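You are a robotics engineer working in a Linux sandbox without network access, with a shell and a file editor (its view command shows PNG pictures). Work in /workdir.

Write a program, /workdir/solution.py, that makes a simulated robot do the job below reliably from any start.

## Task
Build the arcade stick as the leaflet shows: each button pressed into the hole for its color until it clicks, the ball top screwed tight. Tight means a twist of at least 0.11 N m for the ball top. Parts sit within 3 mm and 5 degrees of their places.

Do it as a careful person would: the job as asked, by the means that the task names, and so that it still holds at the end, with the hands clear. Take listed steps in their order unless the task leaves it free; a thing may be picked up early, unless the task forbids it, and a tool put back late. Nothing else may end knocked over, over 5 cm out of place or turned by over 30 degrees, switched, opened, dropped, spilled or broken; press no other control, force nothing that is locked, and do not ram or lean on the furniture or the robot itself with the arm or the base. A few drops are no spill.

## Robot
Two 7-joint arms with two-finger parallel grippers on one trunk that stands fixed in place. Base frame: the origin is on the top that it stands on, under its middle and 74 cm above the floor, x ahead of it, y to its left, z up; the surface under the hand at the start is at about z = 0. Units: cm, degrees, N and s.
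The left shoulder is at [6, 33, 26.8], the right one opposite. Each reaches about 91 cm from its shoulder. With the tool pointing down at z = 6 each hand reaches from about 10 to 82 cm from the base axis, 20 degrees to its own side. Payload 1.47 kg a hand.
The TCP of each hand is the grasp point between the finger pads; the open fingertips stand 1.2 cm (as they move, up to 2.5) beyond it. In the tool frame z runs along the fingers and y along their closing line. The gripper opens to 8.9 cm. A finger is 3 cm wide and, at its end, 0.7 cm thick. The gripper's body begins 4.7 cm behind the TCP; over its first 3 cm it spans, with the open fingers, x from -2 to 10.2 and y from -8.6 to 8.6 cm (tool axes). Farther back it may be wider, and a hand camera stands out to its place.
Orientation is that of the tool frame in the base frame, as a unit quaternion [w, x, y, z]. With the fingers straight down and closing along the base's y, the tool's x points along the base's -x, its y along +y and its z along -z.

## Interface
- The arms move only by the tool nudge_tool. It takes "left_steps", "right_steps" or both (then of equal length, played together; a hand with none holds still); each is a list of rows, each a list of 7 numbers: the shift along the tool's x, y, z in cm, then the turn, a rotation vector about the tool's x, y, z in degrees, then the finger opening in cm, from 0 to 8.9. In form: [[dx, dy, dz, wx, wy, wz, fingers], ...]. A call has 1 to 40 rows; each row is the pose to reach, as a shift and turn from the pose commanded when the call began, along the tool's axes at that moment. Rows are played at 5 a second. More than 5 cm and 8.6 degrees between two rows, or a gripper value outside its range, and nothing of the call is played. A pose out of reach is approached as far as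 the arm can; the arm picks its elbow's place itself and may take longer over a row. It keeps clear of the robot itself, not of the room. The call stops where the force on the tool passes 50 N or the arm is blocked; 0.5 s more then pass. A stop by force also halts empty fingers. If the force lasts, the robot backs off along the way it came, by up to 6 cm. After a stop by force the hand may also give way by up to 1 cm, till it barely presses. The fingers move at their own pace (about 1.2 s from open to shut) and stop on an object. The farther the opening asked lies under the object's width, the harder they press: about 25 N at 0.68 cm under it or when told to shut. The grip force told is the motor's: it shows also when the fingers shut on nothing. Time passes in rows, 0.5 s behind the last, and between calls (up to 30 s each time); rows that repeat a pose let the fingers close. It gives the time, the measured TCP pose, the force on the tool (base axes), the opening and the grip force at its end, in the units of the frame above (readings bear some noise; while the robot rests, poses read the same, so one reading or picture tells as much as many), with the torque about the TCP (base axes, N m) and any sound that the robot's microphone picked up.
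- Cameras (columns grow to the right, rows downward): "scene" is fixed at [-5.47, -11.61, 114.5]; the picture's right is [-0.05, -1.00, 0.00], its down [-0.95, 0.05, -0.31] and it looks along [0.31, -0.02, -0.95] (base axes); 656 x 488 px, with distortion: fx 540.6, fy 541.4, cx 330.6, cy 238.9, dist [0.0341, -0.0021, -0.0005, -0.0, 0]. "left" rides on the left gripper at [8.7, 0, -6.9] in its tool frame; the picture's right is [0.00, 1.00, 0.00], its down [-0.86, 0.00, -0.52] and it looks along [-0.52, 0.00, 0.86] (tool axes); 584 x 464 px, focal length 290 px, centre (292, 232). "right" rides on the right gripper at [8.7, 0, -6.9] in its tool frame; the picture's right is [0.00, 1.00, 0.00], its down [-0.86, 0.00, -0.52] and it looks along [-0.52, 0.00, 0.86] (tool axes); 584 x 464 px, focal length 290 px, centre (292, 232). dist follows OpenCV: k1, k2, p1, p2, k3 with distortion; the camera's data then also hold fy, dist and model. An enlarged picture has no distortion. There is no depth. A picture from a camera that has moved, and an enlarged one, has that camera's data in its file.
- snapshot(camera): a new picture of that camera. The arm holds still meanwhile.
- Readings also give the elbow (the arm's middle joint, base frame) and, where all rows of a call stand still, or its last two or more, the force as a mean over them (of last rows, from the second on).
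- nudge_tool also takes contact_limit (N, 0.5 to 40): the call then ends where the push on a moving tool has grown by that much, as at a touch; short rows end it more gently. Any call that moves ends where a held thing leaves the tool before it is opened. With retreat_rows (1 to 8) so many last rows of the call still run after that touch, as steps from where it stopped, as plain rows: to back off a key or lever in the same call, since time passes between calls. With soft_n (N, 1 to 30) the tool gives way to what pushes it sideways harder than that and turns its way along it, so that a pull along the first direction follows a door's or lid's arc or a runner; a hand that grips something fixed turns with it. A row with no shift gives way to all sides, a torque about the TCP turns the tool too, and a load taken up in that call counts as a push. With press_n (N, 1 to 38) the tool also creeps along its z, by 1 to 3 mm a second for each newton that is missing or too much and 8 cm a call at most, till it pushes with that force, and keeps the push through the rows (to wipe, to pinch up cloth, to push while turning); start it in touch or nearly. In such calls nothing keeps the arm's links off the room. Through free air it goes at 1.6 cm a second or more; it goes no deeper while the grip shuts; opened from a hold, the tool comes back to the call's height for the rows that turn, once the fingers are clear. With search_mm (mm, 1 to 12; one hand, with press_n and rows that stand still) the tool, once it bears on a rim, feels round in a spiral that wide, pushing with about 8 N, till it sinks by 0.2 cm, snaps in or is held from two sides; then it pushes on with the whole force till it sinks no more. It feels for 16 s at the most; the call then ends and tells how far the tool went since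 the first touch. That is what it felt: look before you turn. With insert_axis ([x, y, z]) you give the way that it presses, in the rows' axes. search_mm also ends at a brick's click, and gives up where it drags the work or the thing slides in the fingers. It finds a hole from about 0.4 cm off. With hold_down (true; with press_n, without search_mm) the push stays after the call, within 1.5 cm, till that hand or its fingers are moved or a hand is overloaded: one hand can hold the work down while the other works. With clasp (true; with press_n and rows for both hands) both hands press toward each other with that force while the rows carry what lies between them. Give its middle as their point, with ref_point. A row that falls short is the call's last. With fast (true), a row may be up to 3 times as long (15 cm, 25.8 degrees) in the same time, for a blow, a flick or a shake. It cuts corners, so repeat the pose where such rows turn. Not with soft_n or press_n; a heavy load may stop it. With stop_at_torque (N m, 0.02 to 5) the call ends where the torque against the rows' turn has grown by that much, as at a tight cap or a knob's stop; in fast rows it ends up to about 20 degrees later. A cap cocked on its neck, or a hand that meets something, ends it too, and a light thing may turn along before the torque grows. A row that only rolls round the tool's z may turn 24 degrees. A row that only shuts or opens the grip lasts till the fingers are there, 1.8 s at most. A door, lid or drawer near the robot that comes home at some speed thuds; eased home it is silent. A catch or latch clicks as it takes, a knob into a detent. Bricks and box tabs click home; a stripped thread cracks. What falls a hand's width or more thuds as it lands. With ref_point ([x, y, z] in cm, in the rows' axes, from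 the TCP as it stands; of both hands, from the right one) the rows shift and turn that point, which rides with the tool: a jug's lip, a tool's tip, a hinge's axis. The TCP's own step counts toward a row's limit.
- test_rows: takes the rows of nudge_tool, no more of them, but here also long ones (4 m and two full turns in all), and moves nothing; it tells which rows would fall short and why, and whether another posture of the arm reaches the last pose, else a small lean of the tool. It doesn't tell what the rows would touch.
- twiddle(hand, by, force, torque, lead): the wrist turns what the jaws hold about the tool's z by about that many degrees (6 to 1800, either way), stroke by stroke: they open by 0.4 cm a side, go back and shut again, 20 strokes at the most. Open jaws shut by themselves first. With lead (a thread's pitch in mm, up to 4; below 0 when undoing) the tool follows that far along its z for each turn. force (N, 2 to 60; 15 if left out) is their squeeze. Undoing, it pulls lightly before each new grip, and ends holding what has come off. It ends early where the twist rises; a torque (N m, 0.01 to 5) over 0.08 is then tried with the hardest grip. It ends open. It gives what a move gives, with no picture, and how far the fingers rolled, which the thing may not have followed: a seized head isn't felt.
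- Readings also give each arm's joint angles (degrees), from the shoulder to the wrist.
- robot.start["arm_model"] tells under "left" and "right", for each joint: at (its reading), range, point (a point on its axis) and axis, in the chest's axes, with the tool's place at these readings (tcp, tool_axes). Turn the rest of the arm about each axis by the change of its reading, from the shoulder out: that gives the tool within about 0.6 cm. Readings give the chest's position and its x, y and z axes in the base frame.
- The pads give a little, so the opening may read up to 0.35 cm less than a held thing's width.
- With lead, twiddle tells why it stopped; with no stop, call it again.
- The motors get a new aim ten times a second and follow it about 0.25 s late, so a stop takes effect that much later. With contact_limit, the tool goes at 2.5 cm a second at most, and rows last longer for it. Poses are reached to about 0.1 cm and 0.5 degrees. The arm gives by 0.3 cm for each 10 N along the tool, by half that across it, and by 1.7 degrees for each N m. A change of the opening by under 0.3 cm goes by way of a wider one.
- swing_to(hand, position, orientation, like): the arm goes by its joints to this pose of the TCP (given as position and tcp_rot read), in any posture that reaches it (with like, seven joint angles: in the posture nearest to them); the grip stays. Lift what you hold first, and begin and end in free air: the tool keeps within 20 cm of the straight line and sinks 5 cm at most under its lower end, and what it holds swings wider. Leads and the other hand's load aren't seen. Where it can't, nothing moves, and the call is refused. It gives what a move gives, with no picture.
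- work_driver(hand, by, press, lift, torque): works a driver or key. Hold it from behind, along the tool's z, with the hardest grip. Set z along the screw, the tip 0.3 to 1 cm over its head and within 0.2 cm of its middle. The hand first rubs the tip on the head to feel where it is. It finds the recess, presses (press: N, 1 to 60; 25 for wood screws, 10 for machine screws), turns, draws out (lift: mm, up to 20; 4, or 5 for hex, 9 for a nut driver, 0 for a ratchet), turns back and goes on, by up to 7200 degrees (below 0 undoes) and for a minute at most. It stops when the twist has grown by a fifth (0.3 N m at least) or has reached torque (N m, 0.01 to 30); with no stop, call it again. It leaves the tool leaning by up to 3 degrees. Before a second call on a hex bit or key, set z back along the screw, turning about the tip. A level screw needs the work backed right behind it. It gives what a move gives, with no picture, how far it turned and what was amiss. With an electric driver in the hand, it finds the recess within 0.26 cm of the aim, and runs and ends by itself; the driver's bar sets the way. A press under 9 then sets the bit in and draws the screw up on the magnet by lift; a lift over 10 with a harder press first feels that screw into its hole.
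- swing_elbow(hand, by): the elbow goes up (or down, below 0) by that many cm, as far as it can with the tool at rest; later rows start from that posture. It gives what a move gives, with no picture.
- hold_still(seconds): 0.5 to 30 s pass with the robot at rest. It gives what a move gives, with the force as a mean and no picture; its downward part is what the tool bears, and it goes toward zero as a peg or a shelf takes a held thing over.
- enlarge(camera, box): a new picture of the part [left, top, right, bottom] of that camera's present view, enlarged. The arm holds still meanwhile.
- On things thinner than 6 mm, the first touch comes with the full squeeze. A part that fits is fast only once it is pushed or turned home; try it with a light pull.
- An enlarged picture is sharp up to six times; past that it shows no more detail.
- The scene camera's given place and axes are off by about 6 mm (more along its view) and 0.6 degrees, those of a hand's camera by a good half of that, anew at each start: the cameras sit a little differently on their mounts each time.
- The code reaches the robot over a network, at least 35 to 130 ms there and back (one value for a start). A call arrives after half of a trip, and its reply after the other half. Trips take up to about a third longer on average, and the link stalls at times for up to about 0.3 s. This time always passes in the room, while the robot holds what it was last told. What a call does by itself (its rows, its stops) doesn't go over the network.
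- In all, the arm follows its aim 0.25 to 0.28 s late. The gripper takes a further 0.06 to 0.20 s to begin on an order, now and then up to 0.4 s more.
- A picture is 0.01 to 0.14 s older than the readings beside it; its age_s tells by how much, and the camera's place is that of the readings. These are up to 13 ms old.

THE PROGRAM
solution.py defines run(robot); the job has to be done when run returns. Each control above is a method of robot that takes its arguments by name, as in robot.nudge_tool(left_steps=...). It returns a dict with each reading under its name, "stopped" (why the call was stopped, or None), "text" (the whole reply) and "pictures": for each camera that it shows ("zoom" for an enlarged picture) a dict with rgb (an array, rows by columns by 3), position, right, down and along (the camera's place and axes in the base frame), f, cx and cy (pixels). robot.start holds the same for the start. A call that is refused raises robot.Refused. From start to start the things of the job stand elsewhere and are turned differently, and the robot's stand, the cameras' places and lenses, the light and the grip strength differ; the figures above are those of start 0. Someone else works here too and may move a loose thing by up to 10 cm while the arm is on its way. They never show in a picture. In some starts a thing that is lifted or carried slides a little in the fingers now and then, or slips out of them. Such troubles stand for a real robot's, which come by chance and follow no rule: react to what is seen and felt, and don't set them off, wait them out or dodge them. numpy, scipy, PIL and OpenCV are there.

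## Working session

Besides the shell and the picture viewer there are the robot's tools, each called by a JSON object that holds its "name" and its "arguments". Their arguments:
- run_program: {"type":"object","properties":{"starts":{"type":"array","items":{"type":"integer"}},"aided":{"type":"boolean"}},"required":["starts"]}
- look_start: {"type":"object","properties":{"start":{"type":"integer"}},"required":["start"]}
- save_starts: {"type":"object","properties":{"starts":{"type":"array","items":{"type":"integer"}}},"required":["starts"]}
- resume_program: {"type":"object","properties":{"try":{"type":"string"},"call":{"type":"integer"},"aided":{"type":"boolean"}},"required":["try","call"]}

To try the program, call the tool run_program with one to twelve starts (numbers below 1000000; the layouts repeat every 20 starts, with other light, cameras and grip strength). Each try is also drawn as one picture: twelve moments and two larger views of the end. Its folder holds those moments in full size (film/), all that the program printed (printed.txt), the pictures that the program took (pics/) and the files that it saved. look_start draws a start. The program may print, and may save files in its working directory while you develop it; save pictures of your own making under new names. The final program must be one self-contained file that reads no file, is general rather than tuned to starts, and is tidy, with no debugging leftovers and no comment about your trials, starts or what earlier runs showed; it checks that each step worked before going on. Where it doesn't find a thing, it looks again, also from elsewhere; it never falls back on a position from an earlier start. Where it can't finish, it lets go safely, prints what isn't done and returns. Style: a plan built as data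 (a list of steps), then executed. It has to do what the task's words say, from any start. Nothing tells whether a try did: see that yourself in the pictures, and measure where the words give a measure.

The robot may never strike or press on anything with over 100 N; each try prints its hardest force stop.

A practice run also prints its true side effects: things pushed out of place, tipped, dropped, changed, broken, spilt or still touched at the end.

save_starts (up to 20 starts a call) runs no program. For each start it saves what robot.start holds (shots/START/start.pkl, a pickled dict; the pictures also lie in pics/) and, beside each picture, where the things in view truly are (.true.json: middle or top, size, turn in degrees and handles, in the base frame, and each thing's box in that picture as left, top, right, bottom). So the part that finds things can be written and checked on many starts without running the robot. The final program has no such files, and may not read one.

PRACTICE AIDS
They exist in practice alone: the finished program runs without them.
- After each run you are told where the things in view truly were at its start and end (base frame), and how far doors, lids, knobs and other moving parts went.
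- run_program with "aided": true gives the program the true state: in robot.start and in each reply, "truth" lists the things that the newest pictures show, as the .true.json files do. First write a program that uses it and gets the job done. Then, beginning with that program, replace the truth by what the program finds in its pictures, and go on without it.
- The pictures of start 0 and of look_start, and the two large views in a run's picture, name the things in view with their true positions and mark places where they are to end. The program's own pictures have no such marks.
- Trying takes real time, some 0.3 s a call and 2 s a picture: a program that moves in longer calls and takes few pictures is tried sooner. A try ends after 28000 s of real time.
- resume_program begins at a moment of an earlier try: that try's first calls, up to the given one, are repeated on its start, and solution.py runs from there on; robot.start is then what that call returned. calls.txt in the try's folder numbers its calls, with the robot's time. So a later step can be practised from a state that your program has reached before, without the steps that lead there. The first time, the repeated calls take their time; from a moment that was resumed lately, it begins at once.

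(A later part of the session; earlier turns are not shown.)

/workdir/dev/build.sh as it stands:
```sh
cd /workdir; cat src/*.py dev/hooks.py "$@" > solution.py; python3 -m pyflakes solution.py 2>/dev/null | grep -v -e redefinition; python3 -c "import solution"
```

```bash
cd /workdir && cat src/g_parts.py src/h_room.py
```

```text
# ---------------------------------------------------------------- the loose parts

@dataclass(frozen=True)
class Kind:
    """A round part. Heights count from its middle, along its axis."""
    name: str
    drums: tuple            # (from, to, radius) of the cylinders that make it up; none for a ball
    rims: tuple             # (height, radius) of the circles that show as edges
    foot: float             # from the middle down to the face that it stands on
    width: float            # where it is gripped
    grip: float             # the height at which the pads bear
    bites: tuple            # how far the fingertips may reach past that, the best first
    reversible: bool = False

    def contains(self, points):
        z, r = points[..., 2], np.hypot(points[..., 0], points[..., 1])
        if not self.drums:
            return (np.hypot(z, r) < self.width / 2 - 0.01) & (z > 0.01 - self.foot)
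        return np.any([(z > low + 0.01) & (z < high - 0.01) & (r < radius - 0.01)
                       for low, high, radius in self.drums], 0)

    def contour(self, eye):
        """Where the part's round sides turn away from an eye in its own frame."""
        if not self.drums:
            radius, far = self.width / 2, np.linalg.norm(eye)
            points, tangents = circle(eye * (radius / far) ** 2, eye / far, radius * np.sqrt(1 - (radius / far) ** 2), 72)
            return [(points[points[:, 2] > -self.foot], tangents[points[:, 2] > -self.foot])]
        lines = []
        for (low, high, radius), side in itertools.product(self.drums, (-1, 1)):
            if np.hypot(*eye[:2]) > radius and high - low > 0.25:
                foot = radius * heading(bearing(eye) + side * np.degrees(np.arccos(radius / np.hypot(*eye[:2]))))
                lines.append(polyline([foot + low * UP, foot + high * UP], 0.2))
        return lines

    def outline(self, view, frame):
        """The edges of the part that a view can see."""
        eye = frame.into(view.position)
        points, tangents = joined([rim_points(self)] + self.contour(eye))
        rays = points[:, None] + unit(eye - points)[:, None] * np.geomspace(0.04, 3.5, 16)[:, None]
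        seen = ~self.contains(rays).any(1)
        return frame.out(points[seen]), tangents[seen] @ frame.axes.T


@lru_cache
def rim_points(kind):
    return joined([circle(height * UP, UP, radius, int(20 + 18 * radius)) for height, radius in kind.rims])


def button(name, body, flange, plunger):
    return Kind(name, ((-1.4, 0.6, body), (0.6, 0.92, flange), (0.92, 1.3, plunger)),
                ((-1.4, body), (0.6, flange), (0.92, flange), (1.3, plunger)), 1.4, 2 * flange, 0.76, (0.9, 0.6))


BIG, SMALL = button("big button", 1.46, 1.69, 1.24), button("small button", 1.16, 1.39, 0.94)
WASHER = Kind("dust washer", ((-0.1, 0.1, 1.9),), ((-0.1, 1.9), (0.1, 1.9), (-0.1, 0.5), (0.1, 0.5)),
              0.1, 3.8, 0.0, (0.6, 0.3, 0.05), True)
COVER = Kind("shaft cover", ((-1.3, 1.3, 0.675),), ((-1.3, 0.675), (1.3, 0.675), (-1.3, 0.5), (1.3, 0.5)),
             1.3, 1.35, 0.4, (0.8, 0.5, 0.35), True)
BALL = Kind("ball top", (), ((-1.55, 0.81), (-1.55, 0.32)), 1.55, 3.5, 0.0, (0.9, 0.55))
KINDS = {"teal": [BIG], "orange": [BIG], "yellow": [BIG], "purple": [BIG], "green": [SMALL],
         "red": [SMALL, COVER, BALL], "white": [SMALL, WASHER]}


def hole_kind(hole):
    return SMALL if HOLE_RADII[hole] < BIG.drums[0][2] else BIG


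def upright_to(axis):
    return np.column_stack([*across(axis), axis])


def all_directions(count):
    z = np.linspace(1, -1, count)
    return np.array([np.sqrt(1 - h * h) * heading(137.508 * k) + h * UP for k, h in enumerate(z)])


def rough_frames(view, kind, middle, axes, roam, count):
    """The frames, from these axes and within roam (cm) of the middle, whose outlines meet most edges."""
    shrink = min(18 / view.scale(middle), 1.0)
    small = cv2.resize(view.logs, None, fx=shrink, fy=shrink, interpolation=cv2.INTER_AREA)
    edges = cv2.GaussianBlur(edge_field(small, 0.05), (0, 0), 1.0)
    pad = int(roam * view.scale(middle) * shrink) + 1
    edges = np.pad(edges, ((pad, pad), (pad, pad), (0, 0)))
    windows = np.lib.stride_tricks.sliding_window_view(edges, (2 * pad + 1, 2 * pad + 1), (0, 1))
    found = []
    for axis in axes:
        frame = Frame(middle, upright_to(axis))
        pixels, normals = edge_normals(view, *kind.outline(view, frame))
        cells = np.clip(np.rint((pixels + 0.5) * shrink - 0.5), 0, np.array(small.shape[1::-1]) - 1).astype(int)
        score = np.tensordot(doubled(normals).astype(np.float32), windows[cells[:, 1], cells[:, 0]], 2)
        row, column = np.unravel_index(score.argmax(), score.shape)
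        shift = view.axes[:, :2] @ [column - pad, row - pad] / (shrink * view.scale(middle))
        found.append((score.max() / (len(pixels) + 20), frame.moved(np.r_[shift, 0, 0, 0])))
    frames = []
    for _, frame in sorted(found, key=lambda item: -item[0]):
        if len(frames) < count and all(angle(frame.axes[:, 2], other.axes[:, 2]) > 20 for other in frames):
            frames.append(frame)
    return frames


def fit_part(views, kind, frame, slack=(1.5, 1.5, 1.5, 25, 25, 25), along=np.eye(3)):
    scale = min(view.scale(frame.origin) for view in views)
    reaches = [max(reach * scale, 2.5) for reach in (0.25, 0.18, 0.12, 0.08, 0.08)]
    return fit_frame(views, kind.outline, frame, slack, reaches, along)


def lowest(kind, axis):
    """How far a part with this axis reaches below its middle."""
    flat = np.hypot(*axis[:2])
    if not kind.drums:
        return kind.width / 2 if axis[2] < 0.89 else kind.foot * axis[2] + kind.rims[0][1] * flat
    return max(radius * flat - min(low * axis[2], high * axis[2]) for low, high, radius in kind.drums)


def shade_of(view, kind, frame):
    """The tint of a part in a view."""
    pixels = view.project(kind.outline(view, frame)[0])
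    inner = (pixels + pixels.mean(0)) / 2
    return np.median(tint(view.pick(view.logs, np.vstack([inner, (pixels + inner) / 2]))), 0)


def recognise(view, kinds, middle, axes=all_directions(400)):
    """The kind and frame of the part near this point, and the share of its outline that is seen."""
    fits = [(kind, *fit_part([view], kind, frame)) for kind in kinds
            for frame in rough_frames(view, kind, middle, axes, 1.0, 4)]
    fits = [(kind, frame, share) for kind, frame, share in fits
            if frame.origin[2] - lowest(kind, frame.axes[:, 2]) > -0.5 and np.linalg.norm(frame.origin - middle) < 3.5]
    return max(fits, key=lambda fit: fit[2], default=(None, None, 0.0))


@dataclass(eq=False)
class Part:
    """A loose part, or a spot of colour that may be one."""
    colour: str
    frame: Frame
    width: float
    kind: Kind = None
    trust: float = 1.0
    doubts: int = 0

    def drums(self):
        kind = self.kind
        if kind is None:
            return [(self.frame.origin, UP, self.width / 2 + 0.2, 2.0)]
        return [(self.frame.out(UP * (low + high) / 2), self.frame.axes[:, 2], radius, (high - low) / 2)
                for low, high, radius in kind.drums or [(-kind.foot, kind.width / 2, kind.width / 2)]]


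# ---------------------------------------------------------------- what stands on the table

PEGS = np.array([(0, -6.5, 1.6), (6.5, -6.5, 1.6), (6.5, 0, 1.6)])


def solid(frame, faces):
    """A convex body from faces (normal, point) of a frame."""
    normals, points = (np.array(part, float) for part in zip(*faces))
    normals = unit(normals) @ frame.axes.T
    return normals, (normals * frame.out(points)).sum(1)


def slab(frame, half, top):
    return solid(frame, [(UP, top * UP)] + [(s * e, s * e * np.r_[half, 0]) for s in (-1, 1) for e in np.eye(3)[:2]])


class Room:
    """The things on the table, as far as they are known."""

    def __init__(self, bases):
        self.bases, self.case, self.leaflet = bases, None, None
        self.boards, self.parts, self.fitted = [], [], {}
        self.bare = np.zeros(GRID.shape[:2])

    def solids(self):
        if self.case is None:
            return [slab(Frame(np.array([60.0, 0, 0]), np.eye(3)), (35, 80), 28)]
        ridge, rear = on_page(0, PAGE_HEIGHT), np.array([LEAFLET_DEPTH, 0, 0])
        easel = [((-PAGE_UP[2], 0, PAGE_UP[0]), ridge), ((ridge[2], 0, rear[0] - ridge[0]), ridge), (UP, ridge),
                 ((-1, 0, 0), (0, 0, 0)), ((0, 1, 0), (0, PAGE_HALF, 0)), ((0, -1, 0), (0, -PAGE_HALF, 0))]
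        return [slab(self.case, CASE_HALF, PANEL), solid(self.leaflet, easel),
                *(slab(board, (10, 10), BOARD) for board in self.boards)]

    def fitted_parts(self):
        return [replace(part, frame=self.case.carry(part.frame)) for part in self.fitted.values()]

    def drums(self, but=None):
        """Cylinders as (middle, axis, radius, half height)."""
        drums = [(np.r_[base[:2], 0], UP, 6.3, 1.5) for base in self.bases]
        if self.case is not None:
            drums.append((self.case.out(SHAFT), UP, 0.45, SHAFT_TOP - PANEL))
            drums += [(peg, UP, 0.6, 0.7) for board in self.boards if self.case.into(board.origin)[1] > 0
                      for peg in board.out(PEGS)]
        loose = [part for part in self.parts if part is not but and (part.kind or part.frame.origin[2] < PANEL)]
        return drums + [drum for part in loose + self.fitted_parts() for drum in part.drums()]

    def distance(self, points, but=None):
        """From each point to the nearest hard thing."""
        flat = points.reshape(-1, 3)
        least = np.min([flat[:, 2]] + [(flat @ normals.T - offsets).max(1) for normals, offsets in self.solids()], 0)
        low = np.flatnonzero(flat[:, 2] < 18)
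        for middle, axis, radius, half in self.drums(but):
            offset = flat[low] - middle
            along = offset @ axis
            aside = np.sqrt(np.maximum(np.einsum("ij,ij->i", offset, offset) - along ** 2, 0)) - radius
            along = np.abs(along) - half
            gap = np.hypot(np.maximum(aside, 0), np.maximum(along, 0)) + np.minimum(np.maximum(aside, along), 0)
            least[low] = np.minimum(least[low], gap)
        return least.reshape(points.shape[:-1])

    def clearance(self, balls, but=None):
        return (self.distance(balls[..., :3], but) - balls[..., 3]).min(-1)

    def bare_around(self, points):
        """How far the bare wood reaches round each point."""
        cells = np.clip(np.rint((points[..., :2] - GRID[0, 0]) / CELL), 0, np.array(self.bare.shape) - 1).astype(int)
        return self.bare[cells[..., 0], cells[..., 1]]

    def floor(self, point):
        levels = [(self.case, CASE_HALF, PANEL)] + [(board, 10, BOARD) for board in self.boards]
        return max([0.0] + [top for frame, half, top in levels if (np.abs(frame.into(point)[:2]) < half).all()])

    def resting_places(self, near):
        """Level, bare places with their costs, the best ones near a point."""
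        others = np.array([drum[0][:2] for drum in self.drums()])
        places = []
        for x, y in GRID[::8, ::8].reshape(-1, 2):
            point = np.array([x, y, 0.0])
            space = min(self.bare_around(point), np.linalg.norm(others - point[:2], axis=1).min() - 1.5)
            from_robot = min(np.linalg.norm((point - base)[:2]) for base in self.bases)
            if space > 3.5 and from_robot > 18 and len({self.floor(p) for p in circle(point, UP, 3.2, 8)[0]}) == 1:
                cost = np.linalg.norm(point - near) / 20 + max(7 - space, 0) / 2 + max(25 - from_robot, 0) / 4
                places.append((cost, point + UP * self.floor(point)))
        best = []
        for cost, point in sorted(places, key=lambda place: place[0]):
            if len(best) < 10 and all(np.linalg.norm(point - other) > 6 for _, other in best):
                best.append((cost, point))
        return best

    def hides(self, eye, points):
        """Which points lie behind the case or the leaflet."""
        steps = np.linspace(0.01, 1, 60)[:, None] ** 2
        ways = points[..., None, :] + steps * (np.asarray(eye) - points)[..., None, :]
        return np.any([((ways @ normals.T - offsets).max(-1) < 0).any(-1) for normals, offsets in self.solids()[:2]], 0)

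    def furnish(self, views):
        """Finds the boards and the bare wood."""
        places = outline_places(views, BOARD_OUTLINE, 0.02, bearing(self.case.axes[:, 0]) + np.arange(-45, 45), 12)
        wood = from_above(views, 0, lambda view: view.share("wood"))[..., 0] > 0.3
        wood |= ndimage.binary_closing(wood, iterations=int(2 / CELL))
        self.bare, self.boards = ndimage.distance_transform_edt(np.pad(wood[1:-1, 1:-1], 1)) * CELL, []
        for frame, score in places:
            spots = frame.out(rectangle(8, 8, 0, 2)[0])
            taken = any(np.linalg.norm(frame.origin - board.origin) < 19 for board in self.boards)
            if score > 0.3 and len(self.boards) < 2 and not taken and (self.bare_around(spots) > 0).mean() > 0.7 \
                    and (np.abs(self.case.into(spots)[:, :2]) > CASE_HALF).any(1).all():
                self.boards.append(frame)

    def spots(self, view):
        """The patches of colour in a view that may be loose parts."""
        found = []
        for colour in KINDS:
            mask = cv2.morphologyEx(view.share(colour).astype(np.uint8) * view.open_view, cv2.MORPH_CLOSE, np.ones((3, 3)))
            contours = cv2.findContours(mask, cv2.RETR_LIST, cv2.CHAIN_APPROX_NONE)[0]
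            found += [self.spot(view, colour, cv2.convexHull(contour)) for contour in contours
                      if cv2.contourArea(contour, True) < -6]
        return [part for part in found if part]

    def spot(self, view, colour, hull):
        pixel = np.array(cv2.minAreaRect(hull)[0])
        middle = next(point for level in (PANEL, BOARD, 0.0) for point in [view.on_level(pixel, level + 1.4)]
                      if self.floor(point) >= level)
        rim = view.ray(hull[:, 0]) * np.linalg.norm(middle - view.position) @ np.column_stack(across(view.ray(pixel)))
        short, long = np.sort(cv2.minAreaRect(rim.astype(np.float32))[1]) + 1 / view.scale(middle)
        known = [(base, 8.0) for base in self.bases] + [(part.frame.origin, 1.8) for part in self.fitted_parts()]
        if short < 0.9 or not 1.2 < long < min(5.2, 3 * short) or self.hides(view.position, middle) \
                or any(np.linalg.norm((middle - point)[:2]) < radius for point, radius in known):
            return None
        within = cv2.fillConvexPoly(np.zeros_like(view.colours), hull, 1)
        filled = (view.colours[within > 0] == COLOURS.index(colour)).mean()
        around = view.colours[cv2.dilate(within, None, iterations=int(0.5 * view.scale(middle))) > 0]
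        leading = COLOURS[np.bincount(around, minlength=len(COLOURS))[:len(HUES) + (colour == "white")].argmax()]
        on_table = (self.bare_around(circle(middle, UP, 3.0, 12)[0]) > 0).mean() > 0.3
        if filled > (0.7 if colour == "white" else 0.4) and leading == colour and (on_table or middle[2] > PANEL):
            return Part(colour, Frame(middle, np.eye(3)), float(np.sqrt(short * long)), trust=0.0)
        return None

    def notice(self, views):
        """Adds the parts that these views show, and forgets those in whose place they show bare wood."""
        for spot in (spot for view in views for spot in self.spots(view)):
            part = next((part for part in self.parts if part.colour == spot.colour
                         and np.linalg.norm(part.frame.origin - spot.frame.origin) < 2.2), spot)
            if part is spot:
                self.parts.append(part)
            part.trust += 1
            if part.kind is None:
                part.frame.origin = part.frame.origin + (spot.frame.origin - part.frame.origin) / max(part.trust, 1)
                part.width += (spot.width - part.width) / max(part.trust, 1)
        for view, part in itertools.product(views, self.parts):
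            middle = part.frame.origin
            if view.shows(middle, 8) and not self.hides(view.position, middle):
                around = view.project(circle(middle, unit(view.position - middle), 0.5, 12)[0])
                if (view.pick(view.colours, around) == COLOURS.index("wood")).all():
                    part.trust -= 1.5
        self.parts = [part for part in self.parts if part.trust > 0]
        for part in self.parts:
            part.trust = min(part.trust, 3.0)
```

```bash
cd /workdir && cat src/i_plan.py dev/hooks.py
```

```text
# ---------------------------------------------------------------- choosing poses and ways

LEAST_SELF_CLEARANCE = 2.2
YAWS = range(0, 360, 15)


@dataclass
class Option:
    """A pose for a hand, entered in a straight line from `back` behind it."""
    cost: float
    position: np.ndarray
    axes: np.ndarray
    gap: float
    back: np.ndarray = field(default_factory=lambda: np.zeros(3))
    hand: Hand = None
    q: np.ndarray = None


def padded_hand(gap):
    """The gripper with a margin that grows from the fingertips backwards."""
    balls = hand_balls(round(gap, 1)).copy()
    balls[:, 3] += np.interp(fingertip(gap) - balls[:, 2], (1, 7), (0.08, 0.5))
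    return balls


def lean_to_stand(axes, axis):
    """The lean of the tool at which a part with this axis would stand upright."""
    x, _, z = axis @ axes
    return np.degrees(np.arctan2(x, -z))


def straight_enough(kind):
    """How far a part may lean in the hand and still be fitted without a second grip."""
    return 5 if kind is BALL else 16


def look_options(point, slant=35, side=None, distances=(19, 26)):
    """Poses whose camera sees the point, best from this slant off the vertical and from this side."""
    options, aim = [], turn([0, 12, 0]) @ CAMERA_ALONG
    for yaw, lean, distance in itertools.product(YAWS, range(-45, 31, 15), distances):
        axes = tool_axes(yaw, lean)
        cost = abs(angle(axes @ aim, -UP) - slant) / 15 + abs(distance - distances[0]) / 7
        cost += 0 if side is None else angle(heading(yaw), heading(side)) / 15
        options.append(Option(cost, point - axes @ (CAMERA_AT + distance * aim), axes, BIG.width + 1.5))
    return options


def grasp_options(part):
    """Ways to grip a part square to its axis; those that need no second grip come first."""
    kind, options = part.kind, []
    ends = (1, -1) if kind.reversible else (1,)
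    for end, roll, pitch in itertools.product(ends, YAWS, range(-180, 180, 10)):
        axis = end * part.frame.axes[:, 2]
        y = turn(axis * roll) @ across(axis)[0]
        z = turn(y * pitch) @ -axis
        if z[2] > -0.45 or abs(y[2]) > 0.5:
            continue
        axes = np.column_stack([np.cross(y, z), y, z])
        lean = lean_to_stand(axes, axis)
        cost = (abs(lean) > straight_enough(kind)) * 3 + abs(lean) / 40 + max(0, lean - 60, -25 - lean) / 5 + angle(z, -UP) / 30 + 3 * abs(y[2])
        contact = part.frame.origin + kind.grip * axis
        for (rank, bite), aside, play in itertools.product(enumerate(kind.bites), (0, -0.6, 0.6, -1.1, 1.1), (1.5, 0.8)):
            position = contact + axes @ [aside, 0, bite - fingertip(kind.width)]
            options.append(Option(cost + 0.7 * rank + 2 * abs(aside) + 1.5 - play, position, axes, kind.width + play,
                                  4.5 * unit(UP - y * y[2] - z)))
    return options


def righted(axes, axis, but=0.0):
    """Tool axes turned the shortest way to where a held part's axis is within `but` degrees of upright."""
    tilt = angle(axes @ axis, UP)
    about = unit(np.cross(axes @ axis, UP)) if tilt < 175 else -axes[:, 1]
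    return turn(about * max(tilt - but, 0)) @ axes


def place_options(load, feet, tilts, gap, rise):
    """Ways to bring a held part's lowest point to one of the feet (cost, point), with one of the tilts (cost, degrees)."""
    options = []
    for end, (tilt_cost, tilt) in itertools.product((1, -1) if load.kind.reversible else (1,), tilts):
        axis = end * load.frame.axes[:, 2]
        level = righted(tool_axes(0), axis, tilt)
        for yaw, (foot_cost, foot) in itertools.product(YAWS if level[2, 2] < -0.05 else (), feet):
            axes = turn(UP * yaw) @ level
            position = foot + UP * lowest(load.kind, level @ axis) - axes @ load.frame.origin
            options.append(Option(tilt_cost + foot_cost + angle(level[:, 2], -UP) / 30, position, axes, gap, UP * rise))
    return options


class Planner:
    """Finds postures and ways that keep both arms clear of the room and of each other."""

    def __init__(self, robot):
        self.hands = [Hand(robot, side) for side in SIDES]
        self.hands[0].other, self.hands[1].other = self.hands[::-1]
        self.room = Room([hand.arm.shoulder for hand in self.hands] + [np.zeros(3)])
        self.shunned = []
        self.rest = {hand: self.posture(hand, [16, 64, 36], 75) for hand in self.hands}

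    @staticmethod
    def posture(hand, position, yaw, lean=0.0):
        """The posture for a pose that is given for the left arm and mirrored for the right."""
        position = np.array([position]) * [1, -hand.arm.mirror, 1]
        axes = tool_axes(-hand.arm.mirror * yaw, lean)[None]
        return hand.arm.solve(position, axes, hand.arm.seeds(position, axes, 0))[0][0]

    def clearances(self, hand, q, tool, other, but=None):
        """For each posture, the room left to the things on the table and to the robot itself."""
        links = hand.arm.body(q)[:, hand.arm.link_of >= 2]
        balls = np.concatenate([placed(tool, *hand.arm.poses(q)), links + [0, 0, 0, 1.0]], 1)
        to_other = ball_gaps(balls[:, balls[0, :, 3] > 0.7], other[other[:, 3] > 1.0]) + 1.5
        return self.room.clearance(balls, but), np.minimum(hand.arm.self_clearance(q, tool), to_other)

    def sort_out(self, hand, options, but):
        """Those options of one opening that the hand can take, each with its posture and full cost."""
        tool = padded_hand(options[0].gap)
        position, axes, back = (np.array([getattr(o, name) for o in options]) for name in ("position", "axes", "back"))
        room = np.min([self.room.clearance(placed(tool, position + share * back, axes), but) for share in (0, 0.4, 1)], 0)
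        keep = np.tile(np.flatnonzero(room > 0), 3)
        if not len(keep):
            return []
        swivel, arm, other = np.repeat([0, -25, 25], len(keep) // 3), hand.arm, hand.other.shape(self.rest[hand.other])
        position, axes, back, room = position[keep], axes[keep], back[keep], room[keep]
        end, good = arm.solve(position, axes, arm.seeds(position, axes, swivel))
        start, good_too = arm.solve(position + back, axes, end)
        links, own = np.minimum(*(self.clearances(hand, q, tool + [0, 0, 0, -0.05], other, but) for q in (start, end)))
        balls = placed(tool, position, axes)
        cloth = ((self.room.bare_around(balls) == 0) & (balls[..., 2] - balls[..., 3] < 4)).mean(1)
        cost = (2 * np.maximum(0.7 - room, 0) + 2 * np.maximum(4.2 - own, 0) + np.abs(swivel) / 25 + 10 * cloth
                + np.maximum(np.abs(end[:, 6]) - 120, 0) / 25 + np.maximum(55 - end[:, 3], 0) / 10
                + np.maximum(np.abs(end[:, 4]) - 90, 0) / 30 + np.abs(start - hand.q).max(1) / 120)
        good &= good_too & (links > 0) & (own > LEAST_SELF_CLEARANCE) & (np.abs(start - end).max(1) < 30)
        return [replace(options[keep[k]], cost=options[keep[k]].cost + cost[k], hand=hand, q=start[k])
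                for k in np.flatnonzero(good)]

    def choices(self, options, hands, but=None):
        """The options that a hand can take, the cheapest first; `hands` maps each hand to its extra cost."""
        options, ready = sorted(options, key=lambda option: option.cost), []
        for first in range(0, len(options), 240):
            batch = options[first:first + 240]
            for hand, gap in itertools.product(hands, {option.gap for option in batch}):
                found = self.sort_out(hand, [option for option in batch if option.gap == gap], but)
                ready += [replace(option, cost=option.cost + hands[hand]) for option in found]
            ready.sort(key=lambda option: option.cost)
            while ready and (first + 240 >= len(options) or ready[0].cost < batch[-1].cost + 2):
                yield ready.pop(0)

    def carried(self, hand):
        tool = padded_hand(hand.gap)
        if hand.load is None:
            return tool
        return np.vstack([tool, np.r_[hand.load.frame.origin, max(hand.load.kind.foot, 1.0)]])

    def is_free(self, hand, a, b):
        """Whether the joints can go straight from one posture to another."""
        q = np.linspace(a, b, int(np.abs(b - a).max() / 3) + 4)
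        room, own = self.clearances(hand, q, self.carried(hand), hand.other.shape())
        position = hand.arm.poses(q)[0]
        gone = np.r_[0, np.linalg.norm(np.diff(position, axis=0), axis=1).cumsum()]
        wanted = np.minimum(np.minimum(room[0] + 0.15 * gone, room[-1] + 0.15 * (gone[-1] - gone)) - 0.3, 2.0)
        off_line = np.linalg.norm(position - np.linspace(position[0], position[-1], len(q)), axis=1).max()
        return (room >= wanted).all() and own.min() > min(own[0] - 0.3, own[-1] - 0.3, 3.5) \
            and off_line < 17 and position[:, 2].min() > position[[0, -1], 2].min() - 3

    def above(self, hand, q):
        """Postures with the tool drawn back and up from where it is in q."""
        position, axes = (a[0] for a in hand.arm.poses(q[None]))
        outward = heading(bearing(position - hand.arm.shoulder))
        places = np.array([position + up * UP - back * axes[:, 2] + out * outward for up, back, out in
                           ((0, 6, 0), (12, 0, 0), (5, 5, 8), (24, 0, 0), (20, 0, 10), (14, 0, -8))])
        found, good = hand.arm.solve(places, np.tile(axes, (len(places), 1, 1)), np.tile(q, (len(places), 1)))
        return list(found[good & (np.abs(found - q).max(1) < 90)])

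    def way(self, hand, goal):
        """The postures by which the hand can get to a goal, or None."""
        high = [self.posture(hand, place, yaw) for place, yaw in (([36, 36, 38], 0), ([32, 8, 38], -45), ([24, 56, 38], 50))]
        nodes = [hand.q, goal, *self.above(hand, hand.q), *self.above(hand, goal), *high]
        seconds = 1 + np.abs(np.array(nodes)[:, None] - nodes).max(-1) / 50
        queue, done = [(seconds[0, 1], 0.0, [0])], set()
        while queue:
            _, spent, path = heapq.heappop(queue)
            last = path[-1]
            if last in done or (len(path) > 1 and not self.is_free(hand, nodes[path[-2]], nodes[last])):
                continue
            if last == 1:
                return [nodes[k] for k in path[1:]]
            done.add(last)
            for k in set(range(len(nodes))) - done:
                heapq.heappush(queue, (spent + seconds[last, k] + seconds[k, 1] * (k != 1), spent + seconds[last, k], path + [k]))
        return None

    def travel(self, hand, goal):
        if np.abs(hand.q - goal).max() < 1:
            return True
        way = self.way(hand, goal)
        return way is not None and all(hand.swing(q) for q in way)

    def park(self, hand):
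        if np.linalg.norm(hand.position - hand.arm.poses(self.rest[hand][None])[0][0]) > 2:
            if not self.travel(hand, self.rest[hand]):
                hand.slide(hand.position + 4 * (UP - hand.axes[:, 2]), contact_limit=10)
                if not self.travel(hand, self.rest[hand]):
                    raise Trouble(f"the {hand.side} arm finds no way to its resting place")

    def shuns(self, option):
        return any(option.hand is other.hand and np.linalg.norm(option.position - other.position) < 0.9
                   and np.linalg.norm(rotvec(option.axes @ other.axes.T)) < 18 for other in self.shunned)

    def take(self, choices, patience=12):
        """Goes to the start of the first choice that the robot can carry out."""
        for option in itertools.islice(itertools.filterfalse(self.shuns, choices), patience):
            hand = option.hand
            self.park(hand.other)
            if hand.load is None and abs(hand.asked - option.gap) > 0.05:
                hand.fingers(option.gap)
            if self.travel(hand, option.q) and (not option.back.any() or hand.can_slide(option.position)):
                return option
            self.shunned.append(option)
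        raise Trouble("no pose for it is in reach")

    def sights(self, point, hands, radius=1.5, **wishes):
        """Poses from which a camera has a free view of a ball round this point."""
        for option in self.choices(look_options(point, **wishes), hands):
            hand, eye = option.hand, option.position + option.axes @ CAMERA_AT
            rim = circle(point, unit(eye - point), radius, 8)[0]
            rays = np.linspace(rim, eye, 25)[:-1].reshape(-1, 3)
            robot = np.vstack([hand.arm.body(option.q[None])[0], hand.other.shape(self.rest[hand.other]), TRUNK])
            free = ball_gaps(np.c_[rays, np.zeros(len(rays))], robot) > 0.3
            if free and not self.room.hides(eye, rim).any():
                yield option


# ---- DEV HOOKS
import pickle, time, traceback
np.set_printoptions(precision=2, suppress=True, linewidth=250)
DEV = dict(truth=[], t=0, n=0, log=open('log.txt', 'w'), calls=0, t0=time.time())
def note(*a, frame=None, view=None):
    extra = ''
    if frame is not None:
        T = [t for t in DEV['truth'] if 'centre' in t and 'board' not in t['name']]
        t = min(T, key=lambda t: np.linalg.norm(frame.origin - t['centre']), default=None)
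        extra = f"tilt {angle(frame.axes[:, 2], UP):.0f}" + (f" ERR {frame.origin - t['centre']} {t['name']} T{t['tilt']}" if t else '')
    if view is not None:
        DEV['n'] += 1; extra += f" #{DEV['n']}"
        pickle.dump(dict(pic=view.picture, cam=view.camera.__dict__, blind=view.blind, truth=DEV['truth'], frame=frame and frame.__dict__, tag=a[0].strip(), a=[str(x) for x in a]), open(f"v{DEV['n']:03d}.pkl", 'wb'))
    print(f"{DEV['t']:.0f}/{DEV['calls']}", *a, extra, file=DEV['log'], flush=True)
class Spy:
    def __init__(s, r): s.r = r; s.start = r.start; s.Refused = r.Refused
    def __getattr__(s, name):
        def f(**k):
            DEV['calls'] += 1
            try: r = getattr(s.r, name)(**k)
            except s.r.Refused as e: note('    refused', name, str(e)[:90]); raise
            DEV['t'] = r.get('time', DEV['t'])
            if name == 'snapshot': DEV['truth'] = r.get('truth', [])
            if name == 'test_rows' and 'fall short' in r['text']: note('    test', r['text'][:150])
            st = r.get('stopped')
            if st and 'contact_limit' not in k or r.get('heard'): note('    call', name, st, r.get('heard'))
            return r
        return f
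_run = run
def run(robot):
    try: _run(Spy(robot))
    except Exception: note(traceback.format_exc()); print(traceback.format_exc()[-600:])
    note('END real', round(time.time() - DEV['t0']), 'cpu', round(time.process_time()))
```

```bash
cd /workdir && cat src/j_job.py
```

```text
# ---------------------------------------------------------------- the job

# Camera place, yaw and lean for the left hand; the right hand takes their mirror images.
SURVEYS = [[((27, 14, 52), 180, 8), ((30, 46, 52), 90, 15), ((36, 27, 52), 0, 12), ((22, 4, 52), -60, 10)],
           [((22, 30, 50), 170, 0), ((42, 50, 50), 40, 10), ((48, 14, 50), -20, 10), ((18, 2, 48), -130, 5)]]
SEEN = 0.6              # the share of an outline that must lie on edges
SQUEEZE = 0.8           # how far under a part's width the fingers are told to go
BUTTON_TOP = PANEL + 0.8
BALL_TORQUE = 0.16
ATTEMPTS = 8


@dataclass(eq=False)
class Step:
    """One part to be fitted: where its foot enters, how deep it is led, and where its middle ends, on the case."""
    text: str
    kind: Kind
    colour: str
    entry: np.ndarray
    depths: tuple
    seat: np.ndarray
    finish: Callable
    hole: int = None


class Job(Planner):
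    """Sees the parts and fits them."""

    # ---- getting to know the table

    def survey(self, poses):
        views = []
        for hand in self.hands:
            self.park(hand.other)
            for place, yaw, lean in poses:
                if self.travel(hand, self.posture(hand, place - tool_axes(yaw, lean) @ CAMERA_AT, yaw, lean)):
                    views.append(hand.look())
        return views

    def get_ready(self):
        """Finds the kit, checks the cameras against the case, and gives the leaflet's colour for each hole."""
        for hand in self.hands:
            hand.slide(np.r_[hand.position[:2], 42], step=4)
        for poses in SURVEYS * 2:
            views = self.survey(poses)
            for hand in self.hands:
                balance(hand.camera, [view.renewed() for view in views if view.camera is hand.camera])
            case, shares = calibrate(views, find_case([view.renewed() for view in views])[0], (6, 5, 4, 3, 2, 2))
            views = [view.renewed() for view in views]
            leaflet, score = find_leaflet(views)
            readings = [tuple(reading) for view in views for reading in [read_leaflet(view, leaflet)] if reading]
            if np.median(shares) > 0.8 and score > 0.5 and readings:
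                break
        else:
            raise Trouble("the case or the leaflet is not to be seen")
        self.room.case, self.room.leaflet = case, leaflet
        self.room.furnish(views)
        self.room.notice(views)
        for hand, side in itertools.product(self.hands[::-1], (-120, 0, 120)):
            self.take(self.sights(case.out(UP * PANEL), {hand: 0}, slant=20, side=side, distances=(17, 22)))
            views.append(hand.look())
        self.room.case, shares = calibrate(views, case, (8, 5, 3, 2, 2))
        note("ready", self.room.case.origin, np.round(shares, 2), *[hand.camera.mount for hand in self.hands])
        return statistics.mode(readings)

    def look_round(self, round_):
        """Looks the whole table over again."""
        views = self.survey(SURVEYS[round_ % len(SURVEYS)])
        case, share = find_case(views, self.filled())
        leaflet, score = find_leaflet(views)
        if share > SEEN:
            self.room.case = case
        if score > 0.5:
            self.room.leaflet = leaflet
        self.room.furnish(views)
        self.room.notice(views)

    def filled(self):
        return [step.hole for step in self.room.fitted]

    def case_in(self, view):
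        """The case as this view shows it."""
        buttons = [part for step, part in self.room.fitted.items() if step.hole is not None]
        bare = rigid(case_outline(self.filled()))

        def outline(view, frame):
            points, tangents = joined([bare(view, frame)] + [b.kind.outline(view, frame.carry(b.frame)) for b in buttons])
            above = frame.into(points)[:, 2] > PANEL - 0.1
            return points[above], tangents[above]

        case, share = fit_frame([view], outline, self.room.case, (0.5, 0.5, 0.05, 1e-3, 1e-3, 1), (10, 6, 4, 2.5, 2.5))
        note("  case", case.origin - self.room.case.origin, round(share, 2))
        if share < SEEN - 0.1:
            raise Moved("the case is not where it was")
        if np.linalg.norm((case.origin - self.room.case.origin)[:2]) > 0.3:
            self.room.case = Frame(case.origin * [1, 1, 0], case.axes)
        return case

    # ---- finding a part

    def examine(self, part, hands):
        """Takes a close look at a spot; tells whether a part is there."""
        hand = self.take(self.sights(part.frame.origin, hands)).hand
        part.kind, part.trust = None, min(part.trust, 0.5)
        view = hand.look()
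        self.room.notice([view])
        if part not in self.room.parts:
            return False
        close = hand.look_closer(view, part.frame.origin, 3.2)
        kind, frame, share = recognise(close, KINDS[part.colour], part.frame.origin)
        colour = colour_of(shade_of(close, kind, frame), kind) if share > SEEN else None
        note("  examine", part.colour, part.frame.origin, kind and kind.name, colour, round(share, 2), frame=frame, view=close)
        if colour is None:
            part.doubts += 1
            return False
        part.kind, part.frame, part.colour, part.trust = kind, settled(kind, frame), colour, 3.0
        self.room.parts = [other for other in self.room.parts
                           if other is part or np.linalg.norm(other.frame.origin - frame.origin) > kind.width / 2]
        return True

    def find(self, step, hands):
        """A loose part for this step, just seen from close by."""
        def unlikeliness(part):
            misfit = 0 if part.kind else abs(part.width - max(step.kind.width - 0.1, 1.7)) + 0.3
            return misfit + 3 - part.trust + 2 * part.doubts + (part.frame.origin[2] > PANEL)

        for round_ in range(3):
            if round_:
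                self.look_round(round_)
            tried = []
            while len(tried) < 5:
                likely = [part for part in self.room.parts if part.colour == step.colour
                          and part.kind in (None, step.kind) and tried.count(part) < 2 and part.doubts < 4]
                part = min(likely, key=unlikeliness, default=None)
                if part is None:
                    break
                tried.append(part)
                try:
                    if self.examine(part, hands) and (part.kind, part.colour) == (step.kind, step.colour):
                        return part
                except Trouble:
                    part.doubts += 1
        raise Missing("it is not to be found")

    def look_again(self, hand, part):
        """How far the part is from where it was seen, as the hand above it sees it."""
        view, middle = hand.look(), part.frame.origin
        rim = circle(middle, unit(view.position - middle), 1.0, 8)[0]
        if view.shows(rim).mean() < 0.6 or self.room.hides(view.position, rim).mean() > 0.4:
            return np.zeros(3)
        close = hand.look_closer(view, middle, 3.0)
        frame, share = fit_part([close], part.kind, rough_frames(close, part.kind, middle, [part.frame.axes[:, 2]], 0.6, 1)[0],
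                                (1, 1, 1, 1e-3, 1e-3, 1e-3) if part.kind is BALL else (1, 1, 1, 5, 5, 5))
        note("  again", frame.origin - middle, round(share, 2), frame=frame, view=close)
        if share < SEEN - 0.1 or np.linalg.norm(frame.origin - middle) > 0.9:
            self.room.notice([view])
            raise Trouble("it has moved")
        return frame.origin - middle

    # ---- picking up and putting down

    def pick(self, part, hands):
        option = self.take(self.choices(grasp_options(part), hands, but=part))
        hand, kind = option.hand, part.kind
        shift = self.look_again(hand, part)
        goal = option.position + shift
        hand.settle(goal + option.back, option.axes)
        hand.slide(goal, step=0.45, contact_limit=5)
        note("  pick", hand.side, round(option.cost, 1), "lean", round(lean_to_stand(option.axes, UP)), hand.pose[0] - goal, hand.q)
        if np.linalg.norm(hand.position - goal) > 0.3:
            self.shunned.append(option)
            hand.slide(goal + option.back)
            raise Trouble("the fingers met something on their way to it")
        hand.fingers(kind.width - SQUEEZE)
        held = Frame(*hand.pose).hold(Frame(part.frame.origin + shift, part.frame.axes))
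        held.origin[1] = 0
        if kind.reversible and held.axes[2, 2] > 0:
            held = Frame(held.origin, held.axes * [1, -1, -1])
        if not hand.grips(kind):
            self.shunned.append(option)
            hand.fingers(option.gap)
            hand.slide(goal + option.back)
            raise Trouble("the fingers did not close on it")
        hand.load = replace(part, frame=held)
        self.room.parts.remove(part)
        hand.slide(goal + option.back, step=1.0)
        return hand

    def load_in(self, hand, view):
        """Measures how the part sits in the fingers."""
        load, tool = hand.load, Frame(*hand.pose)
        expected = tool.carry(load.frame)
        close = hand.look_closer(view, expected.origin, 3.0).renewed(blind=np.zeros((0, 4)))
        pitches = [0] if load.kind is BALL else range(-60, 61, 5)
        axes = [turn(tool.axes[:, 1] * pitch) @ expected.axes[:, 2] for pitch in pitches]
        slack = (1, 0.05, 1, 1e-3, 1e-3, 1e-3) if load.kind is BALL else (1, 0.05, 1, 1, 10, 1)
        frame, share = max((fit_part([close], load.kind, frame, slack, tool.axes)
                            for frame in rough_frames(close, load.kind, expected.origin, axes, 1.2, 3)), key=lambda fit: fit[1])
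        note("  load", tool.hold(frame).origin - load.frame.origin, round(lean_to_stand(tool.axes, frame.axes[:, 2]), 1),
             round(share, 2), hand.gap, frame=frame, view=close)
        if share > SEEN - 0.15:
            load.frame = tool.hold(frame)

    def pose_for(self, hand, foot, tilt=0.0):
        """The tool's pose, near the present one, that holds the part's lowest point at the foot."""
        load = hand.load
        axis = load.frame.axes[:, 2]
        if load.kind.reversible and (hand.axes @ axis)[2] < 0:
            axis = -axis
        axes = righted(hand.axes, axis, tilt)
        return foot + UP * lowest(load.kind, axes @ axis) - axes @ load.frame.origin, axes

    def let_go(self, hand, rise):
        load, hand.load = hand.load, None
        frame = Frame(*hand.pose).carry(load.frame)
        hand.fingers(load.kind.width + 0.9)
        hand.slide(hand.position + rise * UP, step=1.0)
        return replace(load, frame=frame)

    def put_down(self, hand, near):
        """Stands the held part on a free place, as upright as the hand can."""
        kind = hand.load.kind
        topples = 12 if kind in (COVER, BALL) else 22
        tilts = [(tilt / 8 + 6 * (tilt > topples), tilt) for tilt in (0, 6, 12, 22, 45, 70, 95, 130)]
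        options = place_options(hand.load, self.room.resting_places(near), tilts, kind.width + 0.9, 3.0)
        option = self.take(self.choices(options, {hand: 0}))
        foot = option.position + option.axes @ hand.load.frame.origin
        foot[2], tilt = self.room.floor(foot), angle(option.axes @ hand.load.frame.axes[:, 2], UP)
        tilt = min(tilt, 180 - tilt) if kind.reversible else tilt
        self.load_in(hand, hand.look())
        position, axes = self.pose_for(hand, foot, tilt)
        if np.linalg.norm(rotvec(axes @ option.axes.T)) > 8:
            raise Trouble("it has turned in the fingers")
        hand.settle(position + 1.2 * UP, axes)
        hand.slide(position - 0.3 * UP, step=0.12, contact_limit=2.5)
        note("  down", foot, round(tilt), "lean", round(lean_to_stand(axes, UP)), hand.pose[0] - position)
        self.room.parts.append(self.let_go(hand, 4.0))

    # ---- fitting

    def fitting_options(self, step, load):
        case, rise = self.room.case, 4.2 if step.hole is not None else 2.5
        options = []
        for rank, depth in enumerate(step.depths):
            feet = [(rank, case.out(step.entry) - depth * UP)]
            options += place_options(load, feet, [(0, 0)], load.kind.width + 0.9, rise + depth)
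        for option in options:
            option.cost += np.linalg.norm(case.into(option.position + option.axes @ CAMERA_AT)[:2] - (0, -3)) / 8
        return options

    def handicaps(self, step):
        """For each hand, the cost of having to hand the part over."""
        load = Part(step.colour, Frame(UP * (fingertip(step.kind.width) - step.kind.bites[0] + step.kind.grip),
                                       tool_axes(0)), step.kind.width, step.kind)
        options = self.fitting_options(step, load)
        best = {hand: next(self.choices(options, {hand: 0}), None) for hand in self.hands}
        return {hand: min(option.cost / 3, 6) if option else 8 for hand, option in best.items()}

    def lead_in(self, hand, step, option):
        """Lines the held part up with its place by sight and lowers it; gives the case as last seen."""
        depth = self.room.case.out(step.entry)[2] - (option.position + option.axes @ hand.load.frame.origin)[2] + step.kind.foot
        for _ in range(6):
            view = hand.look()
            case = self.case_in(view)
            self.load_in(hand, view)
            position, axes = self.pose_for(hand, case.out(step.entry))
            if np.linalg.norm(rotvec(axes @ option.axes.T)) > 12 or np.linalg.norm(position - option.position - depth * UP) > 1.2:
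                raise Trouble("it has shifted in the fingers")
            hover = position + (1.0 if step.hole is not None else 0.6) * UP
            lined_up = np.linalg.norm(hover - hand.pose[0]) < 0.3 and np.linalg.norm(rotvec(axes @ hand.axes.T)) < 3
            hand.settle(hover, axes)
            if lined_up:
                hand.slide(position - depth * UP, step=0.12, contact_limit=4)
                reached = position[2] - hand.pose[0][2]
                note("  lead", round(depth, 2), round(reached, 2), hand.pose[0] - position, hand.q)
                if reached > min(0.35, depth - 0.25):
                    return case
                hand.slide(hover)
        self.shunned.append(option)
        raise Trouble("it does not go in")

    def press_home(self, hand, step, case):
        """Lets the button sink into its hole and presses it till it clicks."""
        loose = self.let_go(hand, 2.0)
        seated = case.out(step.entry) + UP * (BUTTON_TOP - PANEL + fingertip(0))
        options = [Option(angle(heading(yaw), hand.axes[:, 0]) / 30, seated, tool_axes(yaw), 0.0, 2.4 * UP) for yaw in YAWS]
        hand = self.take(self.choices(options, {hand: 0, hand.other: 3})).hand
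        for push in (0.4, 0.8):
            hand.slide(seated - push * UP, step=0.25, contact_limit=40 * push + 6)
            proud, force = hand.pose[0][2] - seated[2], hand.force[2]
            hand.slide(seated + 2.4 * UP)
            clicked = any("snap" in sound or "click" in sound for each in self.hands for sound in each.sounds)
            note("  press", round(proud, 2), force, clicked, [s for s in hand.sounds if s])
            if abs(proud) < 0.2 and (clicked or push > 0.5):
                return
        self.room.parts.append(replace(loose, kind=None))
        raise Trouble("it did not click home")

    def slip_on(self, hand, step, case):
        """Lets the part slide down the shaft."""
        self.let_go(hand, 4.0)
        self.check_seat(hand, step)

    def screw_on(self, hand, step, case):
        hand.load = None
        for _ in range(8):
            reply = hand.call("twiddle", hand=hand.side, by=1080, force=15, torque=BALL_TORQUE, lead=1.0)
            note("  twiddle", reply["stopped"], hand.pose[0], reply.get("fingers rolled"), reply.get("heard"))
            if reply["stopped"]:
                break
        hand.asked = hand.gap
        hand.slide(hand.position + 4 * UP)
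        self.check_seat(hand, step)

    def check_seat(self, hand, step):
        seat = self.room.case.out(step.seat)
        hand = self.take(self.sights(seat + 0.5 * UP, {hand: 0, hand.other: 3}, radius=0.3, slant=45)).hand
        view = hand.look()
        seat = self.case_in(view).out(step.seat)
        close = hand.look_closer(view, seat + UP, 3.5)
        frame, share = max((fit_part([close], step.kind, Frame(seat + rise * UP, np.eye(3)), (0.03, 0.03, 1, 1, 1, 1e-3))
                            for rise in np.arange(0, 4, 0.2)), key=lambda fit: fit[1])
        note("  seat", frame.origin - seat, round(share, 2), frame=frame, view=close)

    def fit(self, step):
        """One attempt at a step; tells whether it is done or the part was only put down for a better grip."""
        hand = next((hand for hand in self.hands if hand.load), None)
        if hand is None:
            hands = self.handicaps(step)
            hand = self.pick(self.find(step, hands), hands)
        straight = angle(hand.load.frame.axes[:, 2], -UP) < straight_enough(step.kind)
        options = list(self.choices(self.fitting_options(step, hand.load), {hand: 0})) if straight else []
        if not [option for option in options if not self.shuns(option)]:
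            self.put_down(hand, self.room.case.out(step.entry))
            return False
        option = self.take(options)
        for each in self.hands:
            each.sounds.clear()
        step.finish(self, hand, step, self.lead_in(hand, step, option))
        self.room.fitted[step] = Part(step.colour, Frame(step.seat, np.eye(3)), step.kind.width, step.kind)
        return True

    def carry_out(self, step):
        self.shunned.clear()
        reason = "it could not be brought into a grip that fits it"
        for attempt in range(ATTEMPTS):
            try:
                if self.fit(step):
                    return
            except Missing:
                raise
            except Moved as trouble:
                note("  !", trouble)
                reason = trouble
                self.look_round(attempt)
            except Trouble as trouble:
                note("  !", trouble)
                reason = trouble
        raise Trouble(reason)


def settled(kind, frame):
    """A frame that is nearly upright, made quite so."""
    axis = frame.axes[:, 2]
    upright = angle(axis, UP) < 7 or kind is BALL or (kind.reversible and angle(axis, -UP) < 7)
    return Frame(frame.origin, np.eye(3)) if upright else frame


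def make_plan(colours):
    """The leaflet's steps: the buttons row by row, then washer, cover and ball top."""
    tip = np.r_[SHAFT[:2], SHAFT_TOP]
    plan = [Step(f"{colour} {hole_kind(hole).name} in hole {hole + 1}", hole_kind(hole), colour, HOLES[hole],
                 (0.9, 0.7, 0.5), HOLES[hole] - 0.6 * UP, Job.press_home, hole) for hole, colour in enumerate(colours)]
    return plan + [Step("dust washer on the shaft", WASHER, "white", tip, (2.8, 1.5), SHAFT + 0.1 * UP, Job.slip_on),
                   Step("shaft cover on the shaft", COVER, "red", tip, (3.0, 2.0), SHAFT + 1.5 * UP, Job.slip_on),
                   Step("ball top screwed tight", BALL, "red", tip, (0.35,), SHAFT + 4.3 * UP, Job.screw_on)]


def run(robot):
    job = Job(robot)
    plan = make_plan(job.get_ready())
    for step in plan:
        note(step.text)
        try:
            job.carry_out(step)
        except Trouble as trouble:
            print(f"Not done: {step.text}: {trouble}")
    for hand in job.hands:
        job.park(hand)
```

```bash
cd /workdir && sh dev/build.sh && python3 -c "import solution" && ls runs | tail -5 && cat dev/com.py dev/mos.py
```

```text
011_start27
011_start29
011_start32
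011_start35
011_start38
import sys,pickle,glob,time,json
sys.path.insert(0,'dev')
from mos import mosaic
for f in sorted(glob.glob('src/*.py')): exec(compile(open(f).read(),f,'exec'))
np.set_printoptions(precision=2,suppress=True,linewidth=200)
PAL=np.array([(0,190,190),(0,170,0),(255,255,0),(255,120,0),(255,0,0),(150,0,220),(0,60,255),(255,255,255),(150,120,80),(0,0,0),(120,120,120)],np.uint8)
SURV=sorted(glob.glob('runs/01[01]_start*/survey.pkl'),key=lambda f:int(f.split('start')[1].split('/')[0]))
def survey(f):
    o,t,s=pickle.load(open(f,'rb'))
    T={(x['name'],tuple(x['centre'])):x for x in t if 'centre' in x}
    C={k:Camera() for k in SIDES}
    V=[View(v['pic'],C[v['side']],v['blind']) for v in o]
    for c in C.values(): balance(c,[v for v in V if v.camera is c])
    V=[v.renewed() for v in V]
    return V,list(T.values()),s
def labels(v): 
    a=PAL[v.colours]; a[v.open_view==0]=(a[v.open_view==0]*.5+np.array([0,50,80])).astype(np.uint8); return a

def draw(im,v,P,col=(0,255,0),k=1):
    for u in v.project(P): cv2.circle(im,tuple(np.clip(np.rint((u+.5)*k*16-8),-9999,99999).astype(int).tolist()),8,col,-1,cv2.LINE_AA,4)
    return im
def calibrated():
    return [([View(p,Camera(**c),b) for p,c,b in V],T,Frame(**c)) for V,T,c in pickle.load(open('dev/calib.pkl','rb'))]
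def truth_parts(T):
    return [t for t in T if any(k in t['name'] for k in('button','ball','cover','washer')) and 'board' not in t['name']]
def tcolour(n): return 'white' if 'washer' in n else 'red' if ('ball' in n or 'cover' in n) else n.split()[1]
def tkind(n): return WASHER if 'washer' in n else BALL if 'ball' in n else COVER if 'cover' in n else BIG if 'big' in n else SMALL
def make_room(V,c):
    R=Room([np.array([6,33.,0]),np.array([6,-33.,0])]); R.case=c; R.leaflet,_=find_leaflet(V); R.furnish(V); R.notice(V); return R
class FakeRobot:
    def __init__(s,n=0): s.start=pickle.load(open(f'shots/{n}/start.pkl','rb'))
def truth_frame(t):
    k=tkind(t['name']); c=np.array(t['centre'],float); ti=t['tilt']
    ax=UP if ti==0 else np.cos(np.radians(ti))*UP+np.sin(np.radians(ti))*heading(t['yaw']+90)
    if k is BALL: c=c-.1*ax
    return Frame(c,upright_to(ax))
import sys,cv2,numpy as np,pickle
def mosaic(ims,cols,out='pics/a.png',scale=1.0):
    h=max(i.shape[0] for i in ims); w=max(i.shape[1] for i in ims)
    ims=[np.pad(i,((0,h-i.shape[0]),(0,w-i.shape[1]),(0,0))) for i in ims]
    while len(ims)%cols: ims.append(np.zeros_like(ims[0]))
    m=np.vstack([np.hstack(ims[i:i+cols]) for i in range(0,len(ims),cols)])
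    if scale!=1: m=cv2.resize(m,None,fx=scale,fy=scale,interpolation=cv2.INTER_AREA if scale<1 else cv2.INTER_CUBIC)
    cv2.imwrite(out,m[...,::-1])
if __name__=='__main__':
    cols=int(sys.argv[1]); sc=float(sys.argv[2])
    mosaic([pickle.load(open(f,'rb'))['rgb'] if f.endswith('pkl') else cv2.imread(f)[...,::-1] for f in sys.argv[3:]],cols,scale=sc)
```

{"name": "run_program", "arguments": {"starts": [10], "aided": true}}

```text
start 10: the program ran to its end; ended at 36 s after 21 calls; force stops 0; side effects: none; picture: runs/012_start10/film.png
truly, at the start (base frame, cm): arcade stick case middle [31.5, -10.0, 4.7], turned -90.0 degrees; dust washer middle [31.5, 11.5, 1.9], turned -90.0 degrees; shaft cover middle [52.1, 18.8, 1.3], turned 72.0 degrees; ball top middle [45.4, 15.9, 1.7], turned 11.0 degrees; big teal button middle [11.2, -42.6, 1.4], turned -88.0 degrees; big orange button middle [21.1, -54.7, 1.4], turned 138.0 degrees; big yellow button middle [40.4, -51.9, 1.4], turned -150.0 degrees; big purple button middle [15.7, -28.5, 1.4], turned -115.0 degrees; big yellow button middle [57.3, -40.1, 1.4], turned -35.0 degrees; big purple button middle [37.3, -42.9, 2.3], turned 47.0 degrees; big teal button middle [24.6, -44.0, 2.3], turned -158.0 degrees; big orange button middle [17.2, -19.7, 1.4], turned -122.0 degrees; small white button middle [24.1, 31.2, 1.4], turned -53.0 degrees; small red button middle [17.8, 23.4, 1.4], turned -132.0 degrees; small green button middle [10.4, 5.9, 1.4], turned 31.0 degrees; small white button middle [16.1, -10.6, 1.4], turned -10.0 degrees
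truly, at the end (base frame, cm): arcade stick case middle [31.5, -10.0, 4.7], turned -90.0 degrees; dust washer middle [31.5, 11.5, 1.9], turned -90.0 degrees; shaft cover middle [52.1, 18.8, 1.3], turned 72.0 degrees; ball top middle [45.4, 15.9, 1.7], turned 11.0 degrees; big teal button middle [11.2, -42.6, 1.4], turned -88.0 degrees; big orange button middle [21.1, -54.7, 1.4], turned 138.0 degrees; big yellow button middle [40.4, -51.9, 1.4], turned -150.0 degrees; big purple button middle [15.7, -28.5, 1.4], turned -115.0 degrees; big yellow button middle [57.3, -40.1, 1.4], turned -35.0 degrees; big purple button middle [37.3, -42.9, 2.3], turned 47.0 degrees; big teal button middle [24.6, -44.0, 2.3], turned -158.0 degrees; big orange button middle [17.2, -19.7, 1.4], turned -122.0 degrees; small white button middle [24.1, 31.2, 1.4], turned -53.0 degrees; small red button middle [17.8, 23.4, 1.4], turned -132.0 degrees; small green button middle [10.4, 5.9, 1.4], turned 31.0 degrees; small white button middle [16.1, -10.6, 1.4], turned -10.0 degrees
l last):
  File "solution.py", line 1625, in run
    try: _run(Spy(robot))
         ~~~~^^^^^^^^^^^^
  File "solution.py", line 1584, in run
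    plan = make_plan(job.get_ready())
                     ~~~~~~~~~~~~~^^
  File "solution.py", line 1263, in get_ready
    self.take(self.sights(case.out(UP * PANEL), {hand: 0}, slant=20, side=side, distances=(17, 22)))
    ~~~~~~~~~^^^^^^^^^^^^^^^^^^^^^^^^^^^^^^^^^^^^^^^^^^^^^^^^^^^^^^^^^^^^^^^^^^^^^^^^^^^^^^^^^^^^^^^
  File "solution.py", line 1190, in take
    raise Trouble("no pose for it is in reach")
<run_path>.Trouble: no pose for it is in reach
```

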